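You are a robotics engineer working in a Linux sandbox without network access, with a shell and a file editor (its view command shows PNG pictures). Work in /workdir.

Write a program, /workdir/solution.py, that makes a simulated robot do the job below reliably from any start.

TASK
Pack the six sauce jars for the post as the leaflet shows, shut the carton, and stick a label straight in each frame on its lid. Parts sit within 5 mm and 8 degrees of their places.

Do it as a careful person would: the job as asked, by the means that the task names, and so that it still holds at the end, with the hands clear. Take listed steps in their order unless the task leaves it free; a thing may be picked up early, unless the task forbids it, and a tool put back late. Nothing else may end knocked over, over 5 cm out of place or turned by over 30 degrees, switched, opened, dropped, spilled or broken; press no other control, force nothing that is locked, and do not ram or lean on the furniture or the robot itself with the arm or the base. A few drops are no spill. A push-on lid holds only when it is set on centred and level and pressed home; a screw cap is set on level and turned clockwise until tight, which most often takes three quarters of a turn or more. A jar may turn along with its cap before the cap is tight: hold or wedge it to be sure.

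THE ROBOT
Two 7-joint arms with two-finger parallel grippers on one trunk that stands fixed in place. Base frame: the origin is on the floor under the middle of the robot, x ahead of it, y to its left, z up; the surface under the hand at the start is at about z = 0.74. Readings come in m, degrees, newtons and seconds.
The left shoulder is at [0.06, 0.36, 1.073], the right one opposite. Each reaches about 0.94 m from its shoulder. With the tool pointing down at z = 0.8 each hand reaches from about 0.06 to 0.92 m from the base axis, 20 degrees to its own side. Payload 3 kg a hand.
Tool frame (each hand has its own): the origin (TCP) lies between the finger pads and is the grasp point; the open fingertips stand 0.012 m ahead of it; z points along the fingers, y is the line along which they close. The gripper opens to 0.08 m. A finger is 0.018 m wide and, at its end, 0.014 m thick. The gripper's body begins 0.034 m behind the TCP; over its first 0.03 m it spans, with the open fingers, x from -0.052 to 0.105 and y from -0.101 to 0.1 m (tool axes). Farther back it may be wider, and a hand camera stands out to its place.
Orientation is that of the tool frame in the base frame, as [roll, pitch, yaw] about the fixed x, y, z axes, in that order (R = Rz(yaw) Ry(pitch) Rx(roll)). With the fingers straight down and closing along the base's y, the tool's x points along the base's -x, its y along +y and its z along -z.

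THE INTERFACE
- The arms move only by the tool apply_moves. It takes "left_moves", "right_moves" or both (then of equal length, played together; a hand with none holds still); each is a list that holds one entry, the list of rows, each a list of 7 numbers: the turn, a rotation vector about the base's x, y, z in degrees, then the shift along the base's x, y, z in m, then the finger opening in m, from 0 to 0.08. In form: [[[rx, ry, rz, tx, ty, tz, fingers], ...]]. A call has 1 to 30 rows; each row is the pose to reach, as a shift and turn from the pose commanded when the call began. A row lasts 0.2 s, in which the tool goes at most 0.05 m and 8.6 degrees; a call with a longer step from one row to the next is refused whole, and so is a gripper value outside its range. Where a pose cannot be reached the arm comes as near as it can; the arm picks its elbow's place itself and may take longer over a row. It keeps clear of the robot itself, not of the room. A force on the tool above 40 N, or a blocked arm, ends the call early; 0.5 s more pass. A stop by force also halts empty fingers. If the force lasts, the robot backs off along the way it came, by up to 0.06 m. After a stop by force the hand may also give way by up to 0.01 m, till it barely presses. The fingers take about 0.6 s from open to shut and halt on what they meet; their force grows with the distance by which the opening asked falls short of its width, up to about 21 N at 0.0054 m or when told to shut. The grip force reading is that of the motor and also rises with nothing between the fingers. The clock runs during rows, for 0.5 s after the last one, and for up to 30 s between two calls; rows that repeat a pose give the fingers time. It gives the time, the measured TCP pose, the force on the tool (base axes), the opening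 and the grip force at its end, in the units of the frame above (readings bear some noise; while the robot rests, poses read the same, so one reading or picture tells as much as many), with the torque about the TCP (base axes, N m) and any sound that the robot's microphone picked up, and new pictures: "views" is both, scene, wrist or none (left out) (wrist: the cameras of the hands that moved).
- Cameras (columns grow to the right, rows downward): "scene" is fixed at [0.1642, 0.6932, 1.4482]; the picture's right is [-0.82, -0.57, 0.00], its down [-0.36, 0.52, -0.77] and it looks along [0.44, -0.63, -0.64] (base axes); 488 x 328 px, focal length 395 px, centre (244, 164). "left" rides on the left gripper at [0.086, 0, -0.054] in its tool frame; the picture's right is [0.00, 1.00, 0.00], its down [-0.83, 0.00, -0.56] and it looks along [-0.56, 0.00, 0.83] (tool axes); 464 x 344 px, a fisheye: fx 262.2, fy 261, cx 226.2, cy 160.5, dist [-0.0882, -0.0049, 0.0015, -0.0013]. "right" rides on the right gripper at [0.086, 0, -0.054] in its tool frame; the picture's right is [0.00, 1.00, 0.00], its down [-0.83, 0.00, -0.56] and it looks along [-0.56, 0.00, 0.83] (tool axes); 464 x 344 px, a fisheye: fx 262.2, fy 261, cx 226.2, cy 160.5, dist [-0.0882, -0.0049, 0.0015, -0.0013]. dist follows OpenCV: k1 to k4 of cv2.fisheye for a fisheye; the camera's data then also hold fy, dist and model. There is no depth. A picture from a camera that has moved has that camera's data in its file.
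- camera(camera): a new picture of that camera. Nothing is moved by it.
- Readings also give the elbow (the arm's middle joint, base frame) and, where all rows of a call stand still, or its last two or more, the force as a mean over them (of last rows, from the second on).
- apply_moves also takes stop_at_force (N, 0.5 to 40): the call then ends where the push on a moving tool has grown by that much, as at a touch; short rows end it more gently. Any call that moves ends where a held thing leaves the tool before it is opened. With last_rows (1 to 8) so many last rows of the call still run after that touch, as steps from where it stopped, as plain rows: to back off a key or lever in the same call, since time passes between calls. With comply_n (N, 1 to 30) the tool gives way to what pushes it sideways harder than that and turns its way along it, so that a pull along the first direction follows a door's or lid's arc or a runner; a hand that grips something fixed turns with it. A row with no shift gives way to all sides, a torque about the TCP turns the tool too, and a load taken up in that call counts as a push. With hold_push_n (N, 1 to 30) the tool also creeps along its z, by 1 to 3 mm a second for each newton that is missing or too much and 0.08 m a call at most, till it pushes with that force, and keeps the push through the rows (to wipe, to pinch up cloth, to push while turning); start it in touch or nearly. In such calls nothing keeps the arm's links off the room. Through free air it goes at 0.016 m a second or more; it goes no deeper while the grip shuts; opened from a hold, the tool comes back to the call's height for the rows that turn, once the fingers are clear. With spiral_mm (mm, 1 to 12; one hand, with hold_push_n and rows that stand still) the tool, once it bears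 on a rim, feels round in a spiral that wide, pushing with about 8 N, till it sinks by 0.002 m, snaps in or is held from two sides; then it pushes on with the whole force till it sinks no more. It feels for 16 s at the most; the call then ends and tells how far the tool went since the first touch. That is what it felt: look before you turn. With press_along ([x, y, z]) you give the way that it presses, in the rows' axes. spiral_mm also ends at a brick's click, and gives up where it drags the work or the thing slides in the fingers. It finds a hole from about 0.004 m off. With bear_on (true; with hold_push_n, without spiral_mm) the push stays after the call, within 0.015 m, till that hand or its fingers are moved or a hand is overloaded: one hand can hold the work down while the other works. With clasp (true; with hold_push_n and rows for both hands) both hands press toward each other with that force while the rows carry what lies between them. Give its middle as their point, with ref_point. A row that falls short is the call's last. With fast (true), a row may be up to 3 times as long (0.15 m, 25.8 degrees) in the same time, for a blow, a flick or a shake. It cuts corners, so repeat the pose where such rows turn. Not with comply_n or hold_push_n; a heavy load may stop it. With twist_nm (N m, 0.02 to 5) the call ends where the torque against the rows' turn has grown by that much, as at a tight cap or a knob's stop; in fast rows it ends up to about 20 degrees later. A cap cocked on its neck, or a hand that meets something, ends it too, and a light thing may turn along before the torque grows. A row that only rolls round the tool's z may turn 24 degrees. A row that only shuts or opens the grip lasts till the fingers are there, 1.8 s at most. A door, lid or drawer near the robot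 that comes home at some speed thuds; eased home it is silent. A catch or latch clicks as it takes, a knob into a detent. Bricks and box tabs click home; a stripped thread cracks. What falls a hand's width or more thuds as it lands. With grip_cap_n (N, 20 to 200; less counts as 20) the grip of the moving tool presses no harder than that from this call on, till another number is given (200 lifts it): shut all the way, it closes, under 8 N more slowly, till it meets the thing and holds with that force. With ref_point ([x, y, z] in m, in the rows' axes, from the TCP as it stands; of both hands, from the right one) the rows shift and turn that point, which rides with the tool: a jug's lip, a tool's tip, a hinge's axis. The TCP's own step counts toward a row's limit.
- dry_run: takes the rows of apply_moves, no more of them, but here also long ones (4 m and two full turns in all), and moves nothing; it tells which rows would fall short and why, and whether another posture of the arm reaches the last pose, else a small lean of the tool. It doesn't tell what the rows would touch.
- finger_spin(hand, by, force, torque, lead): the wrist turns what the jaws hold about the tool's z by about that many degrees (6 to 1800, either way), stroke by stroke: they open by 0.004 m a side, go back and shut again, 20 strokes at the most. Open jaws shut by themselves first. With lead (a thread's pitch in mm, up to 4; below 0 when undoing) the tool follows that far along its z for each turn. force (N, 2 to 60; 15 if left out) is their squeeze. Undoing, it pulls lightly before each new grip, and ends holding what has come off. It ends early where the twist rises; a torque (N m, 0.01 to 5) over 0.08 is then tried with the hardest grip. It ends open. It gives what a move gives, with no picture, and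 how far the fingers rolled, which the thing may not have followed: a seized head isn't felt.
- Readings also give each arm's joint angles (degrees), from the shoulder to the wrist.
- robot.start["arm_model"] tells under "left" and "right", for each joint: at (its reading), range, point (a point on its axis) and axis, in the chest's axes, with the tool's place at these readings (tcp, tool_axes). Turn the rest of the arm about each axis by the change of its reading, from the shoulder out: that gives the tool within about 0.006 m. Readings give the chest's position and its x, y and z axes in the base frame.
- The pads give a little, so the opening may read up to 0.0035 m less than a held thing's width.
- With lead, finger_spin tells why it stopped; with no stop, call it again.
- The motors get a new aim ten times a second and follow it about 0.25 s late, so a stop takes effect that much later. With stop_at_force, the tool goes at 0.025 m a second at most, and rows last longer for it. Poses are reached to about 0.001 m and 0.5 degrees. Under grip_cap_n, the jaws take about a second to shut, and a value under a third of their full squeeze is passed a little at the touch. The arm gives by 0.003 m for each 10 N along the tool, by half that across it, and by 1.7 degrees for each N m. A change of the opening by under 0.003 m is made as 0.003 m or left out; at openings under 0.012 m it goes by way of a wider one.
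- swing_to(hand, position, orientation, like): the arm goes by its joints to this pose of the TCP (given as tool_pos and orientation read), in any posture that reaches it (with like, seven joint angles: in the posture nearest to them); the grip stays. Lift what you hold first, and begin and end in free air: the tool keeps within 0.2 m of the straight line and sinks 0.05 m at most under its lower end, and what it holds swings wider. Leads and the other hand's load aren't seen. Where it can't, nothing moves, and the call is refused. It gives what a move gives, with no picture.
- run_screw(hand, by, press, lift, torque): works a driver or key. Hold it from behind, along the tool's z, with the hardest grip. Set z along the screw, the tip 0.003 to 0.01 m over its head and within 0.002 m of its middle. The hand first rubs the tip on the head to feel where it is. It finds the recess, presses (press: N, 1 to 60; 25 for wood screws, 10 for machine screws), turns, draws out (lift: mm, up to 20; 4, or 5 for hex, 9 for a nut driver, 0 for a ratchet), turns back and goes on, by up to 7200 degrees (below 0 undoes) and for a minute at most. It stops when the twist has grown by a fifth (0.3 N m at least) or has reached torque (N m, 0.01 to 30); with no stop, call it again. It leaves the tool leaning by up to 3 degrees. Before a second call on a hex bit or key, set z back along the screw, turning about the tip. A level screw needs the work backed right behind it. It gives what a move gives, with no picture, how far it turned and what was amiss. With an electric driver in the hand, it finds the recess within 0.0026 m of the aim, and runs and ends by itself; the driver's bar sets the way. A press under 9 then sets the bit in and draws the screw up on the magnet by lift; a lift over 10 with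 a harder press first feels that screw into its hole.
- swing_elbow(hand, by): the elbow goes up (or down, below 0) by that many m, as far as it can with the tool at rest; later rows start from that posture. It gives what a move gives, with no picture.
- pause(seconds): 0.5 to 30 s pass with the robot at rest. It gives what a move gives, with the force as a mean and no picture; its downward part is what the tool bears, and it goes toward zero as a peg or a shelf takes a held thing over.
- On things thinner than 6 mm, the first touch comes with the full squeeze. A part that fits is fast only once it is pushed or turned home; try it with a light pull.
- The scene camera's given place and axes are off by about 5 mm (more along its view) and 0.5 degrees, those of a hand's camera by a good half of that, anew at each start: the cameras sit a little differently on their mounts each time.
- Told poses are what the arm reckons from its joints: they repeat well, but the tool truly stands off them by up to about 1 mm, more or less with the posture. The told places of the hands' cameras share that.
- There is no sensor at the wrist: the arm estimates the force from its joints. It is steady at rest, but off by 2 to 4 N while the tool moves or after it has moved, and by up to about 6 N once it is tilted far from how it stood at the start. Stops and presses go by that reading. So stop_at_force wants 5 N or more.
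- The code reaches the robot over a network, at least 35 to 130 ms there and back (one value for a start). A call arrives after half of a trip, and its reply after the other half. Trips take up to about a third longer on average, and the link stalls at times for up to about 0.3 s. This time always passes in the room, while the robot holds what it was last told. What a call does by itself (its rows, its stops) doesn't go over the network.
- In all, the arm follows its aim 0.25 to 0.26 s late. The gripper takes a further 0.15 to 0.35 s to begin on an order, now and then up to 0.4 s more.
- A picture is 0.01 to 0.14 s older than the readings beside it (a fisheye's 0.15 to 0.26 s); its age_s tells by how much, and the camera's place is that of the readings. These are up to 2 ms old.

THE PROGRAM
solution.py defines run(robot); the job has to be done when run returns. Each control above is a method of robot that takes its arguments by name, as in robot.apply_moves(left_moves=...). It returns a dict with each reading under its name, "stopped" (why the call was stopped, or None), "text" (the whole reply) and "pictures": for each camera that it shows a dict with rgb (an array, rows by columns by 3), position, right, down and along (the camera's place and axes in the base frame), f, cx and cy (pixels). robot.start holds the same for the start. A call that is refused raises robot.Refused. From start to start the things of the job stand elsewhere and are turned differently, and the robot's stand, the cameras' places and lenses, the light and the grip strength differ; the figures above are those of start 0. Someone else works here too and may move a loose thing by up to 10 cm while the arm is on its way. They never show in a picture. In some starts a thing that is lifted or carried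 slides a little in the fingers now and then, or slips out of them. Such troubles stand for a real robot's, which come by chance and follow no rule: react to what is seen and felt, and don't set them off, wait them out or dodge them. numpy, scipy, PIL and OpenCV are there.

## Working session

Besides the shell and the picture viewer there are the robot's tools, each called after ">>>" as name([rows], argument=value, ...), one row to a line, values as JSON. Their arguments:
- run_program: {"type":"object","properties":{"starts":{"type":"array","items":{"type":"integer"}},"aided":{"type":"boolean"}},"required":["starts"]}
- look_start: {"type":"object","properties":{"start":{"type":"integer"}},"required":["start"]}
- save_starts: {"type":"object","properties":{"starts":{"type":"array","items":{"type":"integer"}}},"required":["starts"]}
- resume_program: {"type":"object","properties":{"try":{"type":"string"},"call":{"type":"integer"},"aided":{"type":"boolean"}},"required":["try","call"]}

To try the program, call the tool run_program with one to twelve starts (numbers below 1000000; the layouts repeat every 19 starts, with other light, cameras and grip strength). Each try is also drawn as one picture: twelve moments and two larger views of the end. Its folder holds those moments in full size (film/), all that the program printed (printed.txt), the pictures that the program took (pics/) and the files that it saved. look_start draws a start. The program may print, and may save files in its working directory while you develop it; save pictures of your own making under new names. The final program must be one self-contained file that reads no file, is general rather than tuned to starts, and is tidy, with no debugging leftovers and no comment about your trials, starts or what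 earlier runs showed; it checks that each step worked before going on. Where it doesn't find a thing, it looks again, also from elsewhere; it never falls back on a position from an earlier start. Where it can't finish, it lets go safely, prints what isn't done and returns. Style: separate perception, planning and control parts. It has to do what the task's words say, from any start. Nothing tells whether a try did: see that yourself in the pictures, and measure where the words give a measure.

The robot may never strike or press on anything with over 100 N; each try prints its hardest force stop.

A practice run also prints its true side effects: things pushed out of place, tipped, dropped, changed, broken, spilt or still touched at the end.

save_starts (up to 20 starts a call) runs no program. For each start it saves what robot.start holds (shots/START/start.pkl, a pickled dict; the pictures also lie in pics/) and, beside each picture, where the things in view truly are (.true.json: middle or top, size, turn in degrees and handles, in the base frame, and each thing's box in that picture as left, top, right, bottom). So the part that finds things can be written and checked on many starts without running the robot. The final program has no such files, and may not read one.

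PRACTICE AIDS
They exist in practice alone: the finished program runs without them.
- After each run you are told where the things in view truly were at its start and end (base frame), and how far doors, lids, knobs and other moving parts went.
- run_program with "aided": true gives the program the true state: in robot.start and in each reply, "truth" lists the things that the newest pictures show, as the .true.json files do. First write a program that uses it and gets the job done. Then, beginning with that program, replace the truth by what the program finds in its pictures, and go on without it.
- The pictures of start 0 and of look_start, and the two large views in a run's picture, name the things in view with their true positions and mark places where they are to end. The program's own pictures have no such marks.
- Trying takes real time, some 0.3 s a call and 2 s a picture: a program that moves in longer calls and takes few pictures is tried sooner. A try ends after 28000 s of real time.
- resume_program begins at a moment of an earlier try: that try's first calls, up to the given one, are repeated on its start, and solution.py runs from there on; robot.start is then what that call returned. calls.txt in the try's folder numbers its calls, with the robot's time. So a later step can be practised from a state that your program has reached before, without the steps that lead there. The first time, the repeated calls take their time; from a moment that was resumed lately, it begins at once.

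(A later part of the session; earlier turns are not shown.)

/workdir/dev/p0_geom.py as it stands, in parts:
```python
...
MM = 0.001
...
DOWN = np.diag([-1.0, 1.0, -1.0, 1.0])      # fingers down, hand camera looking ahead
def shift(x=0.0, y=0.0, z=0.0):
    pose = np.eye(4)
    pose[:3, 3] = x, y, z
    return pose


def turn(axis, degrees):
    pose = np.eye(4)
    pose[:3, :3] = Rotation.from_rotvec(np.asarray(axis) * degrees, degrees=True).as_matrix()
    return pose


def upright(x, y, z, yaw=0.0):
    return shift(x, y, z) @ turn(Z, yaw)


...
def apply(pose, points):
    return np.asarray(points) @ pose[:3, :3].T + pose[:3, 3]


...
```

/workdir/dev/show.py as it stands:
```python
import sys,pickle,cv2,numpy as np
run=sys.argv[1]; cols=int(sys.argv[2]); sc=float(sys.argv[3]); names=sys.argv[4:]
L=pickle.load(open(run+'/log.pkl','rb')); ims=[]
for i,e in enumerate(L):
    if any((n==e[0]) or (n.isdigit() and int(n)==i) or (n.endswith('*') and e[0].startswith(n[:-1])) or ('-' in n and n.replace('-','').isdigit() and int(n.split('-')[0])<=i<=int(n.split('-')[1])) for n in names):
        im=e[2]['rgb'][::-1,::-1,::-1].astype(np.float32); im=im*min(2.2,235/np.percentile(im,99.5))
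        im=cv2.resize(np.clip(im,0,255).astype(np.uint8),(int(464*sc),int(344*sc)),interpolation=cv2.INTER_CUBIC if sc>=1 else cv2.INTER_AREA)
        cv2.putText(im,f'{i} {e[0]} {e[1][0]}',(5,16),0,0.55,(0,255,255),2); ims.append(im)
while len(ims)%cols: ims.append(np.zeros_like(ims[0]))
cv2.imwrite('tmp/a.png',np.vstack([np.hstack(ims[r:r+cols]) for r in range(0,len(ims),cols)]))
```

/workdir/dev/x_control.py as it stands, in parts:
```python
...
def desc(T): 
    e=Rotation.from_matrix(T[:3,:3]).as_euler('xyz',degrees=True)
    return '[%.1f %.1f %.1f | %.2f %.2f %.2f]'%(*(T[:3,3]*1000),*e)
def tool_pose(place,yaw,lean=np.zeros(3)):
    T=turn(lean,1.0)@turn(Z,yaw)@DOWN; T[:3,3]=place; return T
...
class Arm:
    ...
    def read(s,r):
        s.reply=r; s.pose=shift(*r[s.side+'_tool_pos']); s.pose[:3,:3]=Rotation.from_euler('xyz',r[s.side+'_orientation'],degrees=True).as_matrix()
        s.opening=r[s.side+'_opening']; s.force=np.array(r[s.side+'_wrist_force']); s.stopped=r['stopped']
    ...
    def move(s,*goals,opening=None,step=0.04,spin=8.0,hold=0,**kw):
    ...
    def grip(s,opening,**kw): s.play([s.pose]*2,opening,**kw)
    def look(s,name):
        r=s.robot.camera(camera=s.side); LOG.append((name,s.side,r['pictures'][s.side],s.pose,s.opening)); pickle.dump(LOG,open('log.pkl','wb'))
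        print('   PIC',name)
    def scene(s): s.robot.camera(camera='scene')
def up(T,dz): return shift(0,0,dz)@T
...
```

View /workdir/tmp/a.png

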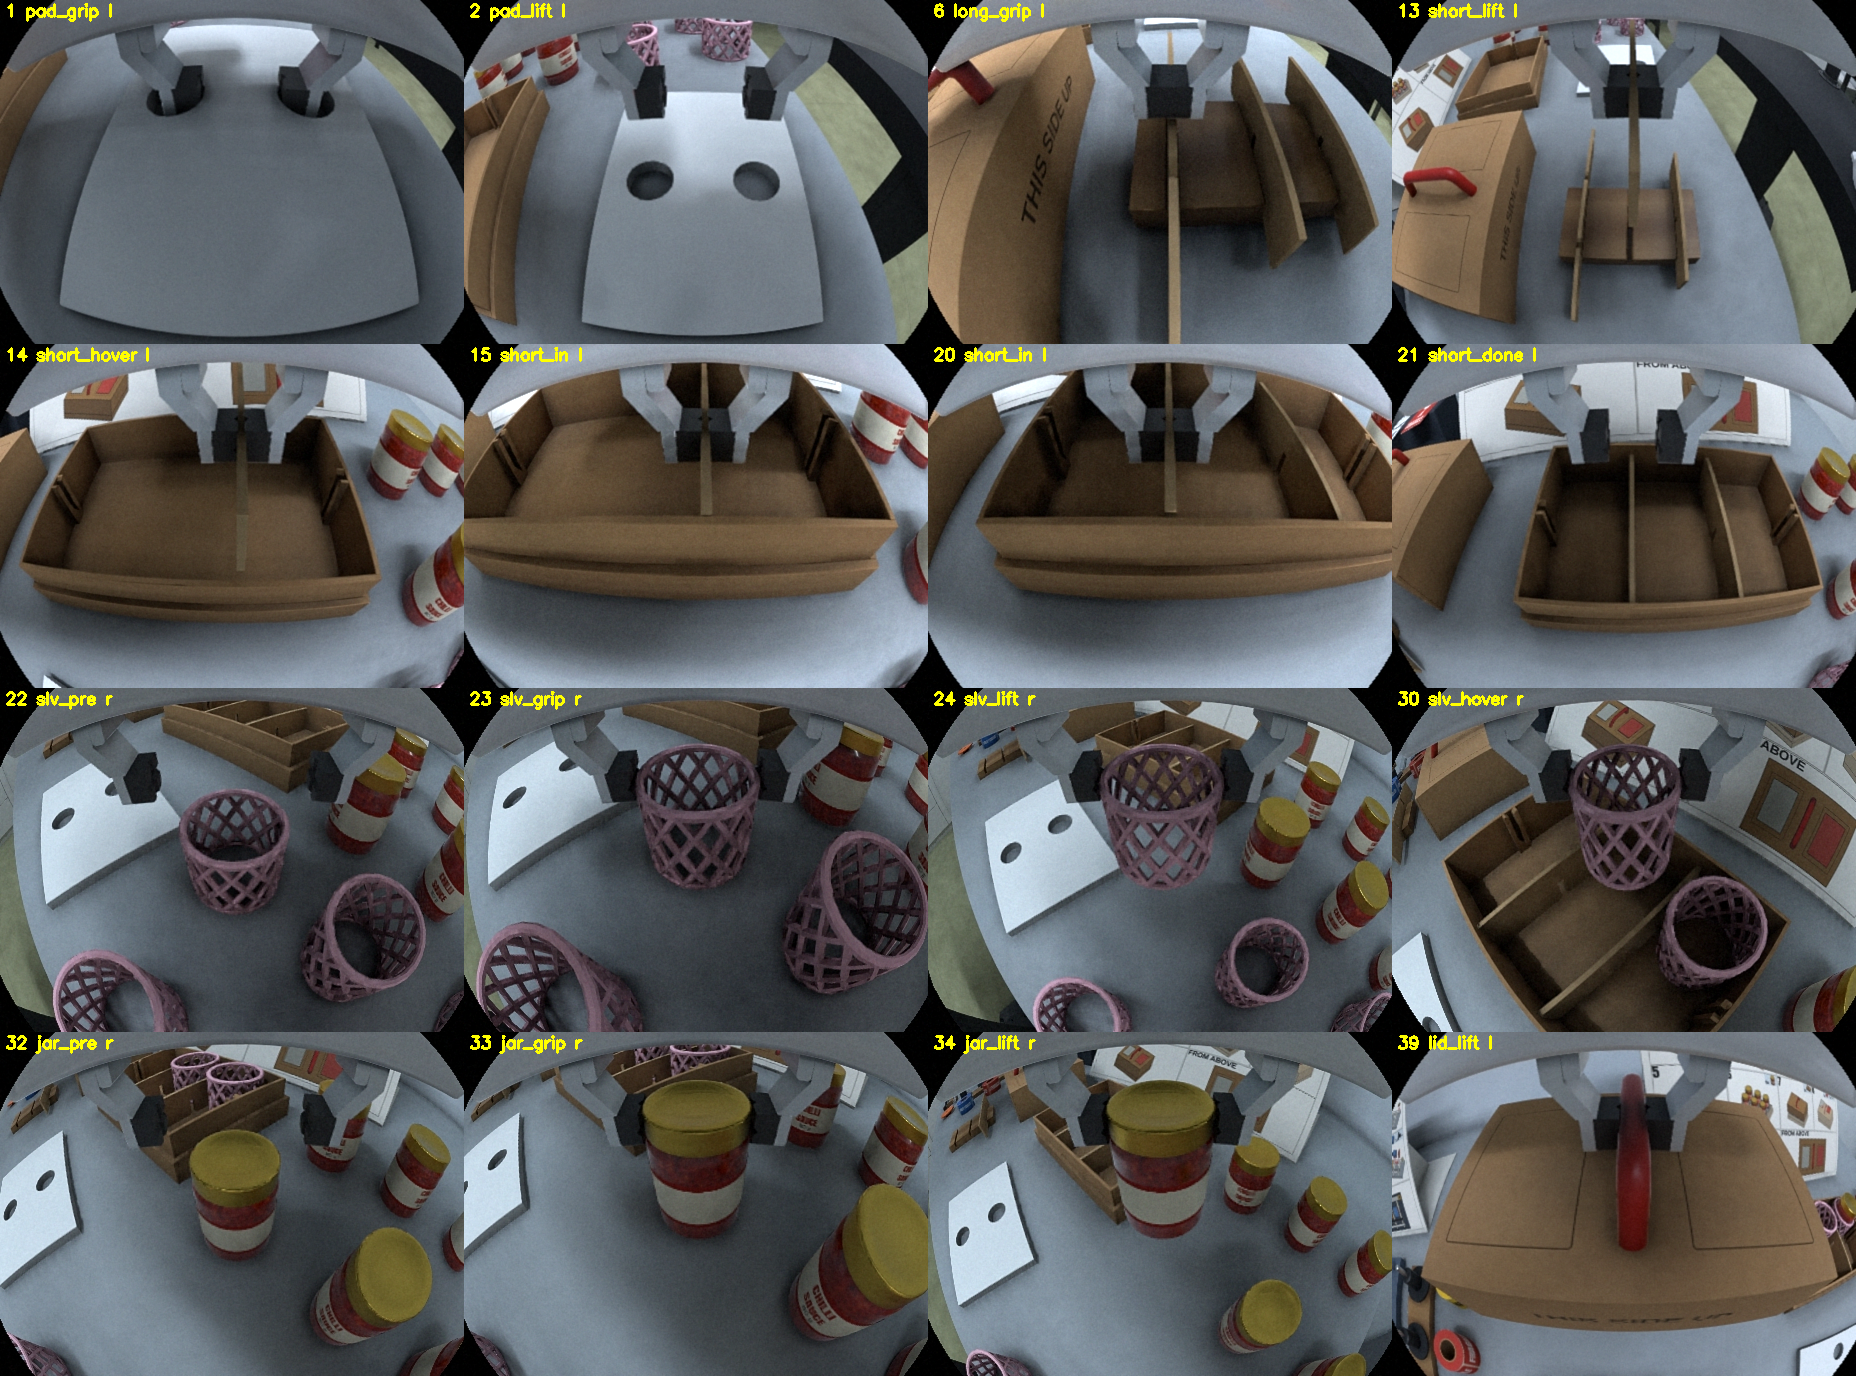

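```bash
cd /workdir; tail -3 runs/005_start0/calls.txt; cat > dev/e4.py <<'EOF'
def side_grip(place,heading,alpha):
    """fingers point along heading, alpha below level; closing up and down; camera on the left"""
    T=turn(Z,heading)@turn(Y,-(90-alpha))@turn(Z,-90)@DOWN; T[:3,3]=place; return T
def run(robot):
    np.set_printoptions(suppress=True,precision=2)
    L=Arm(robot,'left'); R=Arm(robot,'right')
    L.move(tool_pose([0.60,0.1,0.98],0),hold=2)
    def raw(d,n=2):
        r=robot.apply_moves(left_moves=[[[*d,0.04]]*n]); L.read(r); print('RAW',d,desc(L.pose),r['left_joint angles'])
    for d in [[0]*6]*2+[[0,0,0.1,0,0,0]]*5+[[0,0,-0.1,0,0,0]]*5+[[0,0,0,0.0002,0,0]]*5+[[0,0,0,-0.0002,0,0]]*5+[[0,0,0,0,0.0003,0]]*4+[[0,0,0,0,-0.0003,0]]*4: raw(d)
    lab=upright(0.8075,0.315,0.826,3)
    a=40
    g=side_grip(apply(lab,[-0.032,0,0.002]),3,a)
    pre=g@shift(0,0,-0.02); pre[:3,3]=g[:3,3]+[-0.04,0,0.0]
    L.move(tool_pose([0.62,0.3,1.0],-60),up(pre,0.1),opening=0.05,hold=2); print(L.reply['text'])
    L.move(pre,step=0.01,hold=2); L.look('pre'); L.scene()
    L.move(g,step=0.004,hold=2,stop_at_force=6); L.look('in')
    L.grip(0.02); L.look('half'); L.grip(0.0); L.look('shut'); L.scene(); print(L.reply['text'])
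    L.move(shift(0.003,0,0.015)@g,step=0.003,hold=2); L.look('up1')
    L.move(shift(0.01,0,0.035)@g,step=0.003,hold=2); L.look('up2'); L.scene()
    L.move(shift(0.015,0,0.06)@g,step=0.003,hold=2); L.look('up3')
    L.move(shift(0.0,0,0.12)@g,step=0.005,hold=2); L.look('up4'); L.scene()
EOF
cat dev/p0_geom.py dev/p1_view.py dev/x_control.py dev/e4.py > solution.py
```

```text
190 243.8 s apply_moves
191 243.8 s camera
192 243.9 s camera
```

>>> resume_program(try="runs/005_start0", call=192, aided=true)

```text
start 0: the program ran to its end; ended at 300 s after 52 calls; force stops 1, the hardest at 55 N; side effects: jp warn is still touched; picture: runs/006_start0/film.png
truly, at the start (base frame, m): jar carton middle [0.654, -0.001, 0.763], turned -90.0 degrees; foam pad middle [0.455, 0.018, 0.745], turned -100.0 degrees; long divider middle [0.535, 0.299, 0.764], turned -101.0 degrees; short divider middle [0.493, 0.307, 0.764], turned -101.0 degrees; short divider middle [0.452, 0.315, 0.764], turned -101.0 degrees; net sleeve middle [0.396, -0.159, 0.764], turned 85.0 degrees; sauce jar middle [0.586, -0.164, 0.775], turned -130.0 degrees; net sleeve middle [0.418, -0.246, 0.764], turned 107.0 degrees; sauce jar middle [0.59, -0.252, 0.775], turned -111.0 degrees; net sleeve middle [0.418, -0.33, 0.764], turned 124.0 degrees; sauce jar middle [0.586, -0.343, 0.775], turned -97.0 degrees; net sleeve middle [0.497, -0.129, 0.764], turned 118.0 degrees; sauce jar middle [0.698, -0.167, 0.775], turned -67.0 degrees; net sleeve middle [0.501, -0.212, 0.764], turned 170.0 degrees; sauce jar middle [0.708, -0.243, 0.775], turned -36.0 degrees; net sleeve middle [0.516, -0.337, 0.764], turned -172.0 degrees
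truly, at the end (base frame, m): jar carton middle [0.66, -0.002, 0.763], turned -91.0 degrees; foam pad middle [0.454, 0.018, 0.745], turned -100.0 degrees; long divider middle [0.533, 0.299, 0.764], turned -102.0 degrees; net sleeve middle [0.396, -0.159, 0.764], turned 85.0 degrees; net sleeve middle [0.418, -0.246, 0.764], turned 107.0 degrees; sauce jar middle [0.59, -0.252, 0.775], turned -111.0 degrees; net sleeve middle [0.418, -0.33, 0.764], turned 124.0 degrees; sauce jar middle [0.586, -0.343, 0.775], turned -97.0 degrees; sauce jar middle [0.698, -0.167, 0.775], turned -67.0 degrees; sauce jar middle [0.708, -0.243, 0.775], turned -36.0 degrees; net sleeve middle [0.516, -0.337, 0.764], turned -172.0 degrees; sauce jar middle [0.707, -0.326, 0.775], turned -48.0 degrees; carton lid middle [0.661, -0.002, 0.815], turned -91.0 degrees; address label middle [0.803, 0.394, 0.825], turned -87.0 degrees; fragile label middle [0.801, 0.315, 0.922], turned -87.0 degrees; label feeder middle [0.823, 0.355, 0.782], turned -87.0 degrees
is at the shoulder); short by 0.007 m and 0.0 degrees)', 'stops so far: 1, the hardest at 55 N']
   PIC pre
t285.4 left [774.9 312.9 827.9 | 130.00 -0.10 92.90] err [-0.6 -0.4 -0.1] [-0.  -0.   0.1] F [-0.4  0.7  0.1] T [-0.22, 0.24, -0.33] op 0.0502 gf 0.2 stop None ['stops so far: 1, the hardest at 55 N']
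   PIC in
t286.9 left [774.9 312.9 827.9 | 130.00 -0.10 92.90] err [0. 0. 0.] [0. 0. 0.] F [-0.4  0.6  0.2] T [-0.22, 0.25, -0.33] op 0.02 gf 0.1 stop None ['stops so far: 1, the hardest at 55 N']
   PIC half
t288.3 left [776.5 312.8 839.8 | 128.60 0.20 93.00] err [ 1.6 -0.1 11.9] [-1.4 -0.1 -0.3] F [-1.8  1.5 19.6] T [-0.22, -0.09, -0.27] op 0.0005 gf 20.7 stop None ['stops so far: 1, the hardest at 55 N']
   PIC shut
t: 288.3
left_tool_pos: [0.7765, 0.3128, 0.8398]
left_orientation: [128.6, 0.2, 93.0]
left_wrist_force: [-1.8, 1.5, 19.6]
left_mean force: [-2.14, 1.25, 11.36]
left_wrist_torque: [-0.22, -0.09, -0.27]
left_opening: 0.0005
left_gripper_force: 20.7
left_joint angles: [23.0, 49.2, -21.8, 112.1, -3.5, -29.4, -67.0]
left_elbow: [0.338, 0.2748, 1.221]
right_tool_pos: [0.3494, -0.4997, 1.0498]
right_orientation: [-179.8, -0.3, -179.9]
right_wrist_force: [-0.3, 0.7, -1.3]
right_mean force: [-0.21, 0.8, -1.01]
right_wrist_torque: [-0.1, -0.15, 0.04]
right_opening: 0.054
right_gripper_force: 0.1
right_joint angles: [-14.4, -41.2, -10.8, 158.8, -8.3, 62.4, -18.7]
right_elbow: [-0.0859, -0.3381, 1.364]
left joints allow a turn about the tool's z of: [190.0, -240.0]
chest position: [-0.0007, -0.0001, 1.0731]
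chest axes: [[1.0, 0.0, 0.0005], [0.0, 1.0, 0.0002], [-0.0005, -0.0002, 1.0]]
stops so far: 1, the hardest at 55 N
t289.8 left [777.0 313.0 840.4 | 130.30 0.00 93.20] err [-1.5 -0.3 -2.6] [ 0.3  0.2 -0.1] F [-5.2  1.4 14.1] T [-0.2, -0.01, -0.21] op 0.0005 gf 21.0 stop None ['stops so far: 1, the hardest at 55 N']
   PIC up1
t292.7 left [785.3 313.5 853.6 | 131.30 -0.40 93.10] err [-0.2  0.2 -9.4] [1.3 0.3 0.2] F [ 0.2 -0.3 -0.4] T [-0.15, 0.22, -0.25] op 0.0005 gf 21.0 stop None ['stops so far: 1, the hardest at 55 N']
   PIC up2
t296.2 left [791.1 313.3 888.5 | 129.60 0.40 92.60] err [ 0.6 -0.   0.5] [-0.4 -0.6 -0.1] F [-1.3  0.7 -0.6] T [-0.13, 0.03, -0.29] op 0.0005 gf 20.9 stop None ['stops so far: 1, the hardest at 55 N']
   PIC up3
t299.9 left [775.2 313.7 947.7 | 129.90 -0.10 93.10] err [-0.3  0.4 -0.3] [-0.1  0.1  0. ] F [-2.2  0.2 -1. ] T [-0.14, 0.0, -0.34] op 0.0005 gf 20.6 stop None ['stops so far: 1, the hardest at 55 N']
   PIC up4
```

```bash
cd /workdir; d=runs/006_start0; grep -E '^RAW' $d/printed.txt | sed 's/RAW //; s/, / /g'; grep -E 'short by' $d/printed.txt | cut -c1-600 | head -3; python3 dev/show.py $d 4 1 0-7; python3 - <<'EOF'
import cv2,glob,numpy as np
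fs=sorted(glob.glob('/workdir/runs/006_start0/pics/*scene.png'))[-4:]
ims=[cv2.resize(np.clip(cv2.imread(f)[100:290,20:276]*1.5,0,255).astype(np.uint8),(464,344),interpolation=cv2.INTER_CUBIC) for f in fs]
cv2.imwrite('/workdir/tmp/a.png',np.vstack([cv2.imread('/workdir/tmp/a.png'),np.hstack(ims)]))
EOF
```

```text
[0 0 0 0 0 0] [599.7 99.7 979.1 | 179.80 -0.30 179.70] [18.4 14.6 7.8 113.5 -2.6 52.3 27.3]
[0 0 0 0 0 0] [599.7 99.7 979.2 | 179.80 -0.30 179.70] [18.4 14.6 7.8 113.5 -2.6 52.3 27.3]
[0 0 0.1 0 0 0] [599.7 99.7 979.2 | 179.80 -0.30 -179.80] [18.5 14.6 7.7 113.5 -2.6 52.3 27.7]
[0 0 0.1 0 0 0] [599.7 99.7 979.2 | 179.80 -0.30 -179.80] [18.4 14.6 7.7 113.5 -2.6 52.3 27.7]
[0 0 0.1 0 0 0] [599.7 99.7 979.2 | 179.80 -0.30 -179.80] [18.4 14.6 7.7 113.5 -2.6 52.3 27.7]
[0 0 0.1 0 0 0] [599.7 99.7 979.2 | 179.80 -0.30 -179.80] [18.4 14.6 7.7 113.5 -2.6 52.3 27.7]
[0 0 0.1 0 0 0] [599.7 99.7 979.2 | 179.80 -0.30 -179.80] [18.4 14.6 7.7 113.5 -2.6 52.3 27.7]
[0 0 -0.1 0 0 0] [599.7 99.7 979.2 | 179.80 -0.30 -179.80] [18.4 14.6 7.7 113.5 -2.6 52.3 27.7]
[0 0 -0.1 0 0 0] [599.7 99.7 979.2 | 179.80 -0.30 -179.80] [18.4 14.6 7.7 113.5 -2.6 52.3 27.7]
[0 0 -0.1 0 0 0] [599.7 99.7 979.2 | 179.80 -0.30 -179.80] [18.4 14.6 7.7 113.5 -2.6 52.3 27.7]
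[0 0 -0.1 0 0 0] [599.7 99.7 979.2 | 179.80 -0.30 -179.80] [18.4 14.6 7.7 113.5 -2.6 52.3 27.7]
[0 0 -0.1 0 0 0] [599.7 99.7 979.2 | 179.80 -0.30 -179.80] [18.4 14.6 7.7 113.5 -2.6 52.3 27.7]
[0 0 0 0.0002 0 0] [599.7 99.7 979.2 | 179.80 -0.30 -179.80] [18.4 14.6 7.7 113.5 -2.6 52.3 27.7]
[0 0 0 0.0002 0 0] [599.7 99.7 979.2 | 179.80 -0.30 -179.80] [18.4 14.6 7.7 113.5 -2.6 52.3 27.7]
[0 0 0 0.0002 0 0] [600.5 100.4 979.1 | 179.80 -0.30 -179.80] [18.4 14.7 7.7 113.4 -2.6 52.4 27.7]
[0 0 0 0.0002 0 0] [600.5 100.4 979.2 | 179.80 -0.30 -179.80] [18.4 14.7 7.7 113.4 -2.6 52.4 27.7]
[0 0 0 0.0002 0 0] [600.5 100.4 979.2 | 179.80 -0.30 -179.80] [18.4 14.7 7.7 113.4 -2.6 52.4 27.7]
[0 0 0 -0.0002 0 0] [600.5 100.4 979.2 | 179.80 -0.30 -179.80] [18.4 14.7 7.7 113.4 -2.6 52.4 27.7]
[0 0 0 -0.0002 0 0] [600.5 100.4 979.2 | 179.80 -0.30 -179.80] [18.4 14.7 7.7 113.4 -2.6 52.4 27.7]
[0 0 0 -0.0002 0 0] [600.5 100.4 979.2 | 179.80 -0.30 -179.80] [18.4 14.7 7.7 113.4 -2.6 52.4 27.7]
[0 0 0 -0.0002 0 0] [600.5 100.4 979.2 | 179.80 -0.30 -179.80] [18.4 14.7 7.7 113.4 -2.6 52.4 27.7]
[0 0 0 -0.0002 0 0] [599.7 99.5 979.2 | 179.80 -0.30 -179.80] [18.4 14.6 7.7 113.5 -2.6 52.3 27.7]
[0 0 0 0 0.0003 0] [599.7 99.5 979.1 | 179.80 -0.30 -179.80] [18.4 14.6 7.7 113.5 -2.6 52.3 27.7]
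[0 0 0 0 0.0003 0] [599.7 99.5 979.2 | 179.80 -0.30 -179.80] [18.4 14.6 7.7 113.5 -2.6 52.3 27.7]
[0 0 0 0 0.0003 0] [599.9 101.0 979.3 | 179.80 -0.30 -179.80] [18.4 14.6 7.7 113.6 -2.5 52.3 27.6]
[0 0 0 0 0.0003 0] [599.9 101.0 979.2 | 179.80 -0.30 -179.80] [18.4 14.6 7.7 113.6 -2.6 52.3 27.6]
[0 0 0 0 -0.0003 0] [599.9 101.0 979.3 | 179.80 -0.30 -179.80] [18.4 14.6 7.7 113.6 -2.6 52.3 27.6]
[0 0 0 0 -0.0003 0] [599.9 101.0 979.3 | 179.80 -0.30 -179.80] [18.4 14.6 7.7 113.6 -2.6 52.3 27.6]
[0 0 0 0 -0.0003 0] [599.2 100.0 979.4 | 179.80 -0.20 -179.80] [18.4 14.6 7.7 113.6 -2.6 52.3 27.7]
[0 0 0 0 -0.0003 0] [599.2 100.0 979.3 | 179.80 -0.30 -179.80] [18.4 14.6 7.7 113.6 -2.6 52.3 27.7]
t282.3 left [736.5 314.1 835.0 | 130.00 -0.10 93.00] err [1.  0.8 7. ] [0.  0.1 0.1] F [ 0.1  1.3 -0.7] T [-0.18, 0.17, -0.32] op 0.0502 gf 0.1 stop None ['left hand out of reach, approached as far as the arm can: row 11 (row 11: joint 6 at its end (1 is at the shoulder); short by 0.007 m and 0.0 degrees)', 'stops so far: 1, the hardest at 55 N']
```

View /workdir/tmp/a.png

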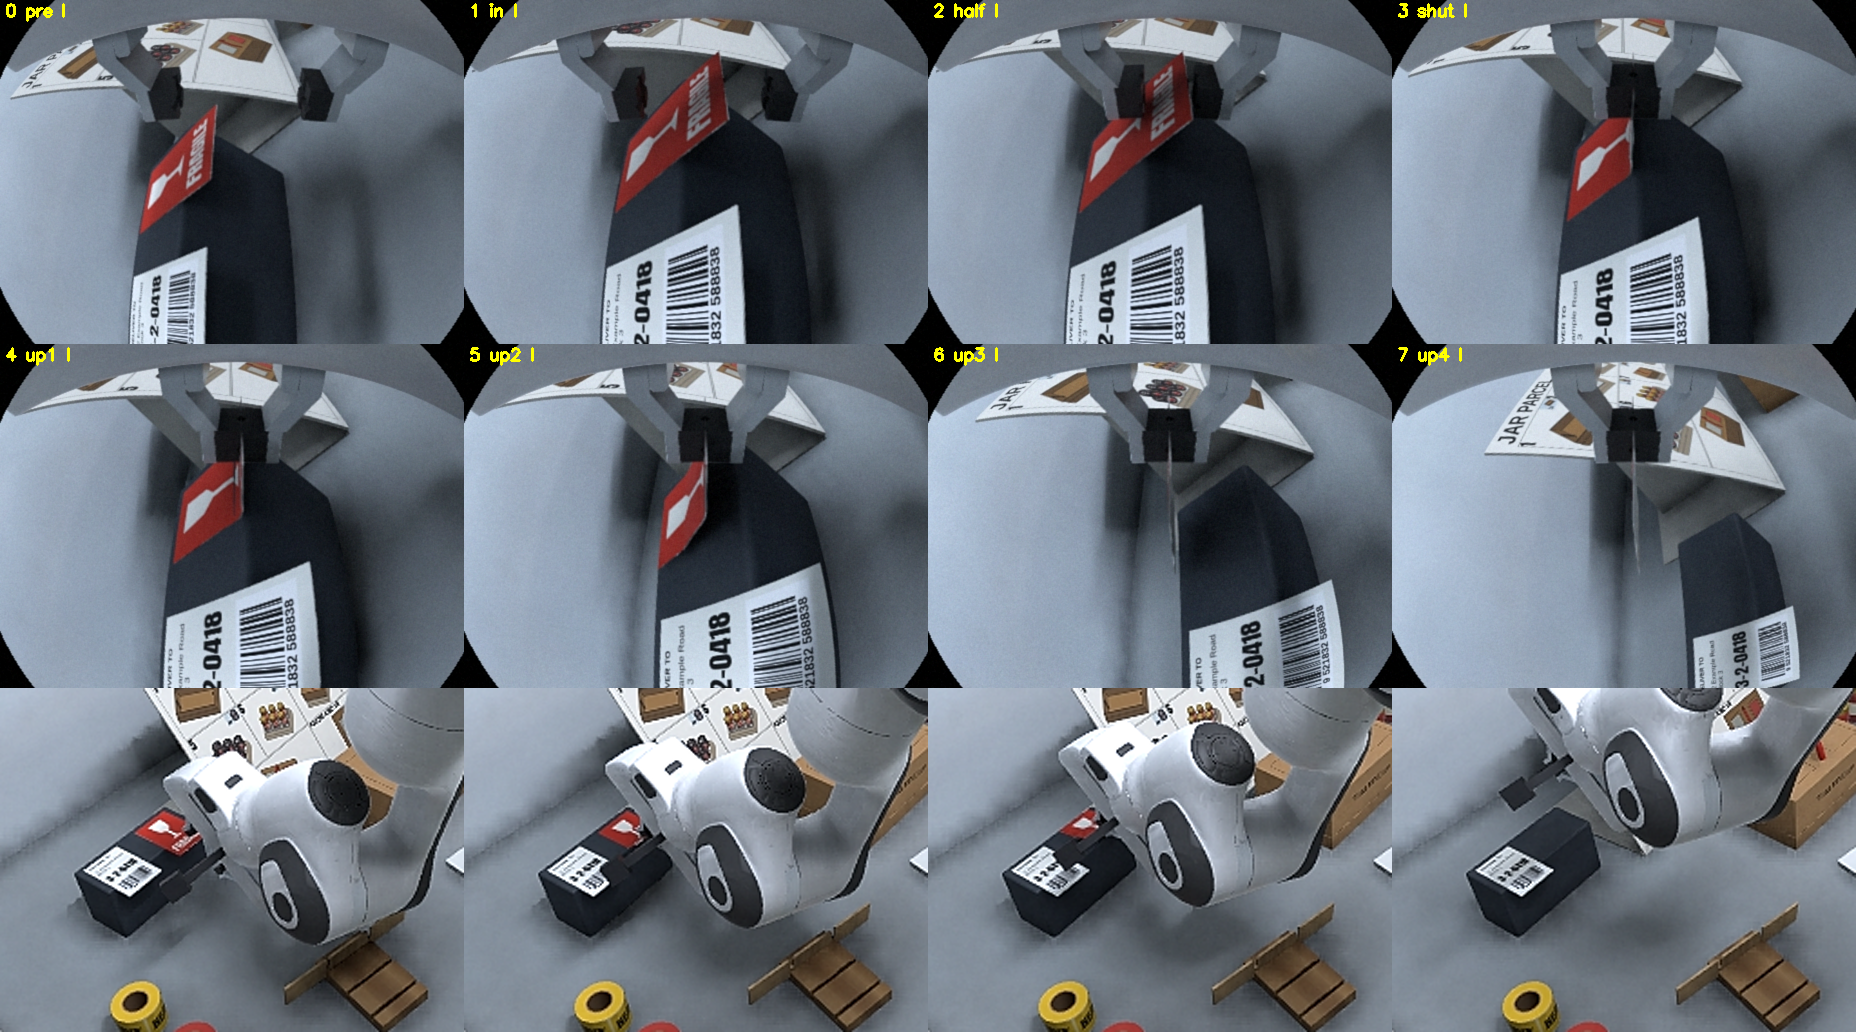

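```bash
cd /workdir; tail -1 runs/006_start0/calls.txt; cat > dev/e5.py <<'EOF'
def side_grip(place,heading,alpha):
    T=turn(Z,heading)@turn(Y,-(90-alpha))@turn(Z,-90)@DOWN; T[:3,3]=place; return T
def run(robot):
    np.set_printoptions(suppress=True,precision=2)
    L=Arm(robot,'left'); R=Arm(robot,'right'); L.asked=0.0
    F=upright(0.6605,-0.0565,0.831,-1)
    def P(x,z,a): return side_grip(apply(F,[x*MM,0,z*MM]),-1,a)
    R.move(tool_pose([0.62,-0.2,0.93],90,np.array([15.,0,0])),opening=0.08,hold=2)
    L.move(side_grip([0.65,0.2,1.02],-1,70),side_grip([0.64,-0.0565,1.0],-1,70),P(-18,90,40),hold=2); print(L.reply['left_joint angles'])
    L.move(P(-18,56,40),step=0.005,hold=2); R.look('hover'); L.look('hover')
    L.move(P(-19,46,40),step=0.002,hold=2); R.look('touch')
    L.move(P(-19,36,40),step=0.002,hold=2); R.look('low1')
    L.move(P(-26,28,40),step=0.002,hold=2); R.look('low2'); L.look('low2')
    L.grip(0.016); R.look('open'); L.look('open')
    L.move(P(-56,32,40),step=0.003,hold=2); R.look('back'); L.look('back')
    L.move(P(-60,100,40),step=0.01,hold=2); R.look('away')
    L.move(side_grip([0.62,0.0,1.02],-1,70),side_grip([0.65,0.39,1.0],3,70),hold=1)
    lab=upright(0.8025,0.395,0.826,3)
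    a=60
    def Q(x,z): return side_grip(apply(lab,[x*MM,0,z*MM]),3,a)
    L.move(Q(-40,60),opening=0.05,hold=2); L.move(Q(-29,6),step=0.004,stop_at_force=6,hold=1); L.look('a_in'); print(L.reply['left_joint angles'])
    L.move(Q(-29,14),step=0.004,opening=0.035,hold=2); L.look('a_1')
    L.move(Q(-26,17),step=0.004,opening=0.02,hold=2); L.look('a_2')
    L.grip(0.0); L.look('a_shut')
    L.move(Q(-18,35),Q(-5,60),Q(5,80),Q(5,100),step=0.003,hold=2); L.look('a_up')
EOF
cat dev/p0_geom.py dev/p1_view.py dev/x_control.py dev/e5.py > solution.py
```

```text
244 300.0 s camera
```

```bash
cd /workdir; ls; ls dev runs; cat dev/x_control.py; cat dev/e5.py
```

```text
dev
pics
runs
shots
solution.py
start0
tmp
dev:
base.py
d0.py
e1.py
e2.py
e3.py
e4.py
e5.py
env.py
mont.py
p0_geom.py
p1_view.py
show.py
t1.py
t2.py
t3.py
t4.py
tools.py
x_control.py

runs:
002_start4
003_start0
004_start0
005_start0
006_start0
import pickle
LOG=[]
SHOULDER={'left':np.array([0.06,0.36,1.073]),'right':np.array([0.06,-0.36,1.073])}
MID_TWIST={'left':-45.0,'right':45.0}
def desc(T): 
    e=Rotation.from_matrix(T[:3,:3]).as_euler('xyz',degrees=True)
    return '[%.1f %.1f %.1f | %.2f %.2f %.2f]'%(*(T[:3,3]*1000),*e)
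def tool_pose(place,yaw,lean=np.zeros(3)):
    T=turn(lean,1.0)@turn(Z,yaw)@DOWN; T[:3,3]=place; return T
def split_pose(side,T):
    axis=np.cross(-Z,T[:3,2]); lean=unit(axis)*np.degrees(np.arctan2(np.linalg.norm(axis),-T[2,2]))
    yaw=yaw_of(turn(lean,-1.0)@T@DOWN)
    d=T[:3,3]-0.2*T[:3,2]-SHOULDER[side]; mid=np.degrees(np.arctan2(d[1],d[0]))+MID_TWIST[side]
    return np.r_[T[:3,3],mid+wrap(yaw-mid),lean]
class Arm:
    def __init__(s,robot,side):
        s.robot,s.side,s.mount=robot,side,Mount(); s.read(robot.start); s.asked=s.opening
    def read(s,r):
        s.reply=r; s.pose=shift(*r[s.side+'_tool_pos']); s.pose[:3,:3]=Rotation.from_euler('xyz',r[s.side+'_orientation'],degrees=True).as_matrix()
        s.opening=r[s.side+'_opening']; s.force=np.array(r[s.side+'_wrist_force']); s.stopped=r['stopped']
    def play(s,poses,opening,**kw):
        rows=[]
        for T in poses:
            rv=Rotation.from_matrix(T[:3,:3]@s.pose[:3,:3].T).as_rotvec(degrees=True)
            rows.append([*map(float,rv),*map(float,T[:3,3]-s.pose[:3,3]),float(opening)])
        r=s.robot.apply_moves(**{s.side+'_moves':[rows]},**kw); s.read(r); s.asked=opening
        e=twist_of(inverse(poses[-1])@s.pose)
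        extra=[l for l in r['text'].split('\n') if not l.startswith(('left_','right_','t:','chest','left joints','right joints'))]
        print(f"t{r['t']} {s.side} {desc(s.pose)} err {(s.pose[:3,3]-poses[-1][:3,3]).round(4)*1000} {np.degrees(e[3:]).round(1)} F {s.force} T {r[s.side+'_wrist_torque']} op {s.opening} gf {r[s.side+'_gripper_force']} stop {s.stopped} {extra}")
    def move(s,*goals,opening=None,step=0.04,spin=8.0,hold=0,**kw):
        opening=s.asked if opening is None else opening
        a=split_pose(s.side,s.pose); path=[]
        for g in goals:
            b=split_pose(s.side,g); d=b-a
            n=max(1,int(np.ceil(max(np.linalg.norm(d[:3])/step,(abs(d[3])+np.linalg.norm(d[4:]))/spin))))
            for k in range(1,n+1):
                q=a+d*k/n; path.append(tool_pose(q[:3],q[3],q[4:]))
            a=b
        path+=[path[-1]]*hold
        while path:
            n=len(path) if len(path)<=20 else 20
            s.play(path[:n],opening,**kw); path=path[n:]
            if s.stopped: break
    def settle(s,goal,tries=3):
        for _ in range(tries):
            e=twist_of(inverse(goal)@s.pose)
            if np.linalg.norm(e[:3])<0.3*MM and np.degrees(np.linalg.norm(e[3:]))<0.15: break
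            s.play([goal]*2,s.asked)
    def grip(s,opening,**kw): s.play([s.pose]*2,opening,**kw)
    def look(s,name):
        r=s.robot.camera(camera=s.side); LOG.append((name,s.side,r['pictures'][s.side],s.pose,s.opening)); pickle.dump(LOG,open('log.pkl','wb'))
        print('   PIC',name)
    def scene(s): s.robot.camera(camera='scene')
def up(T,dz): return shift(0,0,dz)@T
def at(T,x,y,z,yaw=0): return T@upright(x*MM,y*MM,z*MM,yaw)@DOWN
C=upright(0.6546,-0.0003,0.74,-90.34)
def side_grip(place,heading,alpha):
    T=turn(Z,heading)@turn(Y,-(90-alpha))@turn(Z,-90)@DOWN; T[:3,3]=place; return T
def run(robot):
    np.set_printoptions(suppress=True,precision=2)
    L=Arm(robot,'left'); R=Arm(robot,'right'); L.asked=0.0
    F=upright(0.6605,-0.0565,0.831,-1)
    def P(x,z,a): return side_grip(apply(F,[x*MM,0,z*MM]),-1,a)
    R.move(tool_pose([0.62,-0.2,0.93],90,np.array([15.,0,0])),opening=0.08,hold=2)
    L.move(side_grip([0.65,0.2,1.02],-1,70),side_grip([0.64,-0.0565,1.0],-1,70),P(-18,90,40),hold=2); print(L.reply['left_joint angles'])
    L.move(P(-18,56,40),step=0.005,hold=2); R.look('hover'); L.look('hover')
    L.move(P(-19,46,40),step=0.002,hold=2); R.look('touch')
    L.move(P(-19,36,40),step=0.002,hold=2); R.look('low1')
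    L.move(P(-26,28,40),step=0.002,hold=2); R.look('low2'); L.look('low2')
    L.grip(0.016); R.look('open'); L.look('open')
    L.move(P(-56,32,40),step=0.003,hold=2); R.look('back'); L.look('back')
    L.move(P(-60,100,40),step=0.01,hold=2); R.look('away')
    L.move(side_grip([0.62,0.0,1.02],-1,70),side_grip([0.65,0.39,1.0],3,70),hold=1)
    lab=upright(0.8025,0.395,0.826,3)
    a=60
    def Q(x,z): return side_grip(apply(lab,[x*MM,0,z*MM]),3,a)
    L.move(Q(-40,60),opening=0.05,hold=2); L.move(Q(-29,6),step=0.004,stop_at_force=6,hold=1); L.look('a_in'); print(L.reply['left_joint angles'])
    L.move(Q(-29,14),step=0.004,opening=0.035,hold=2); L.look('a_1')
    L.move(Q(-26,17),step=0.004,opening=0.02,hold=2); L.look('a_2')
    L.grip(0.0); L.look('a_shut')
    L.move(Q(-18,35),Q(-5,60),Q(5,80),Q(5,100),step=0.003,hold=2); L.look('a_up')
```

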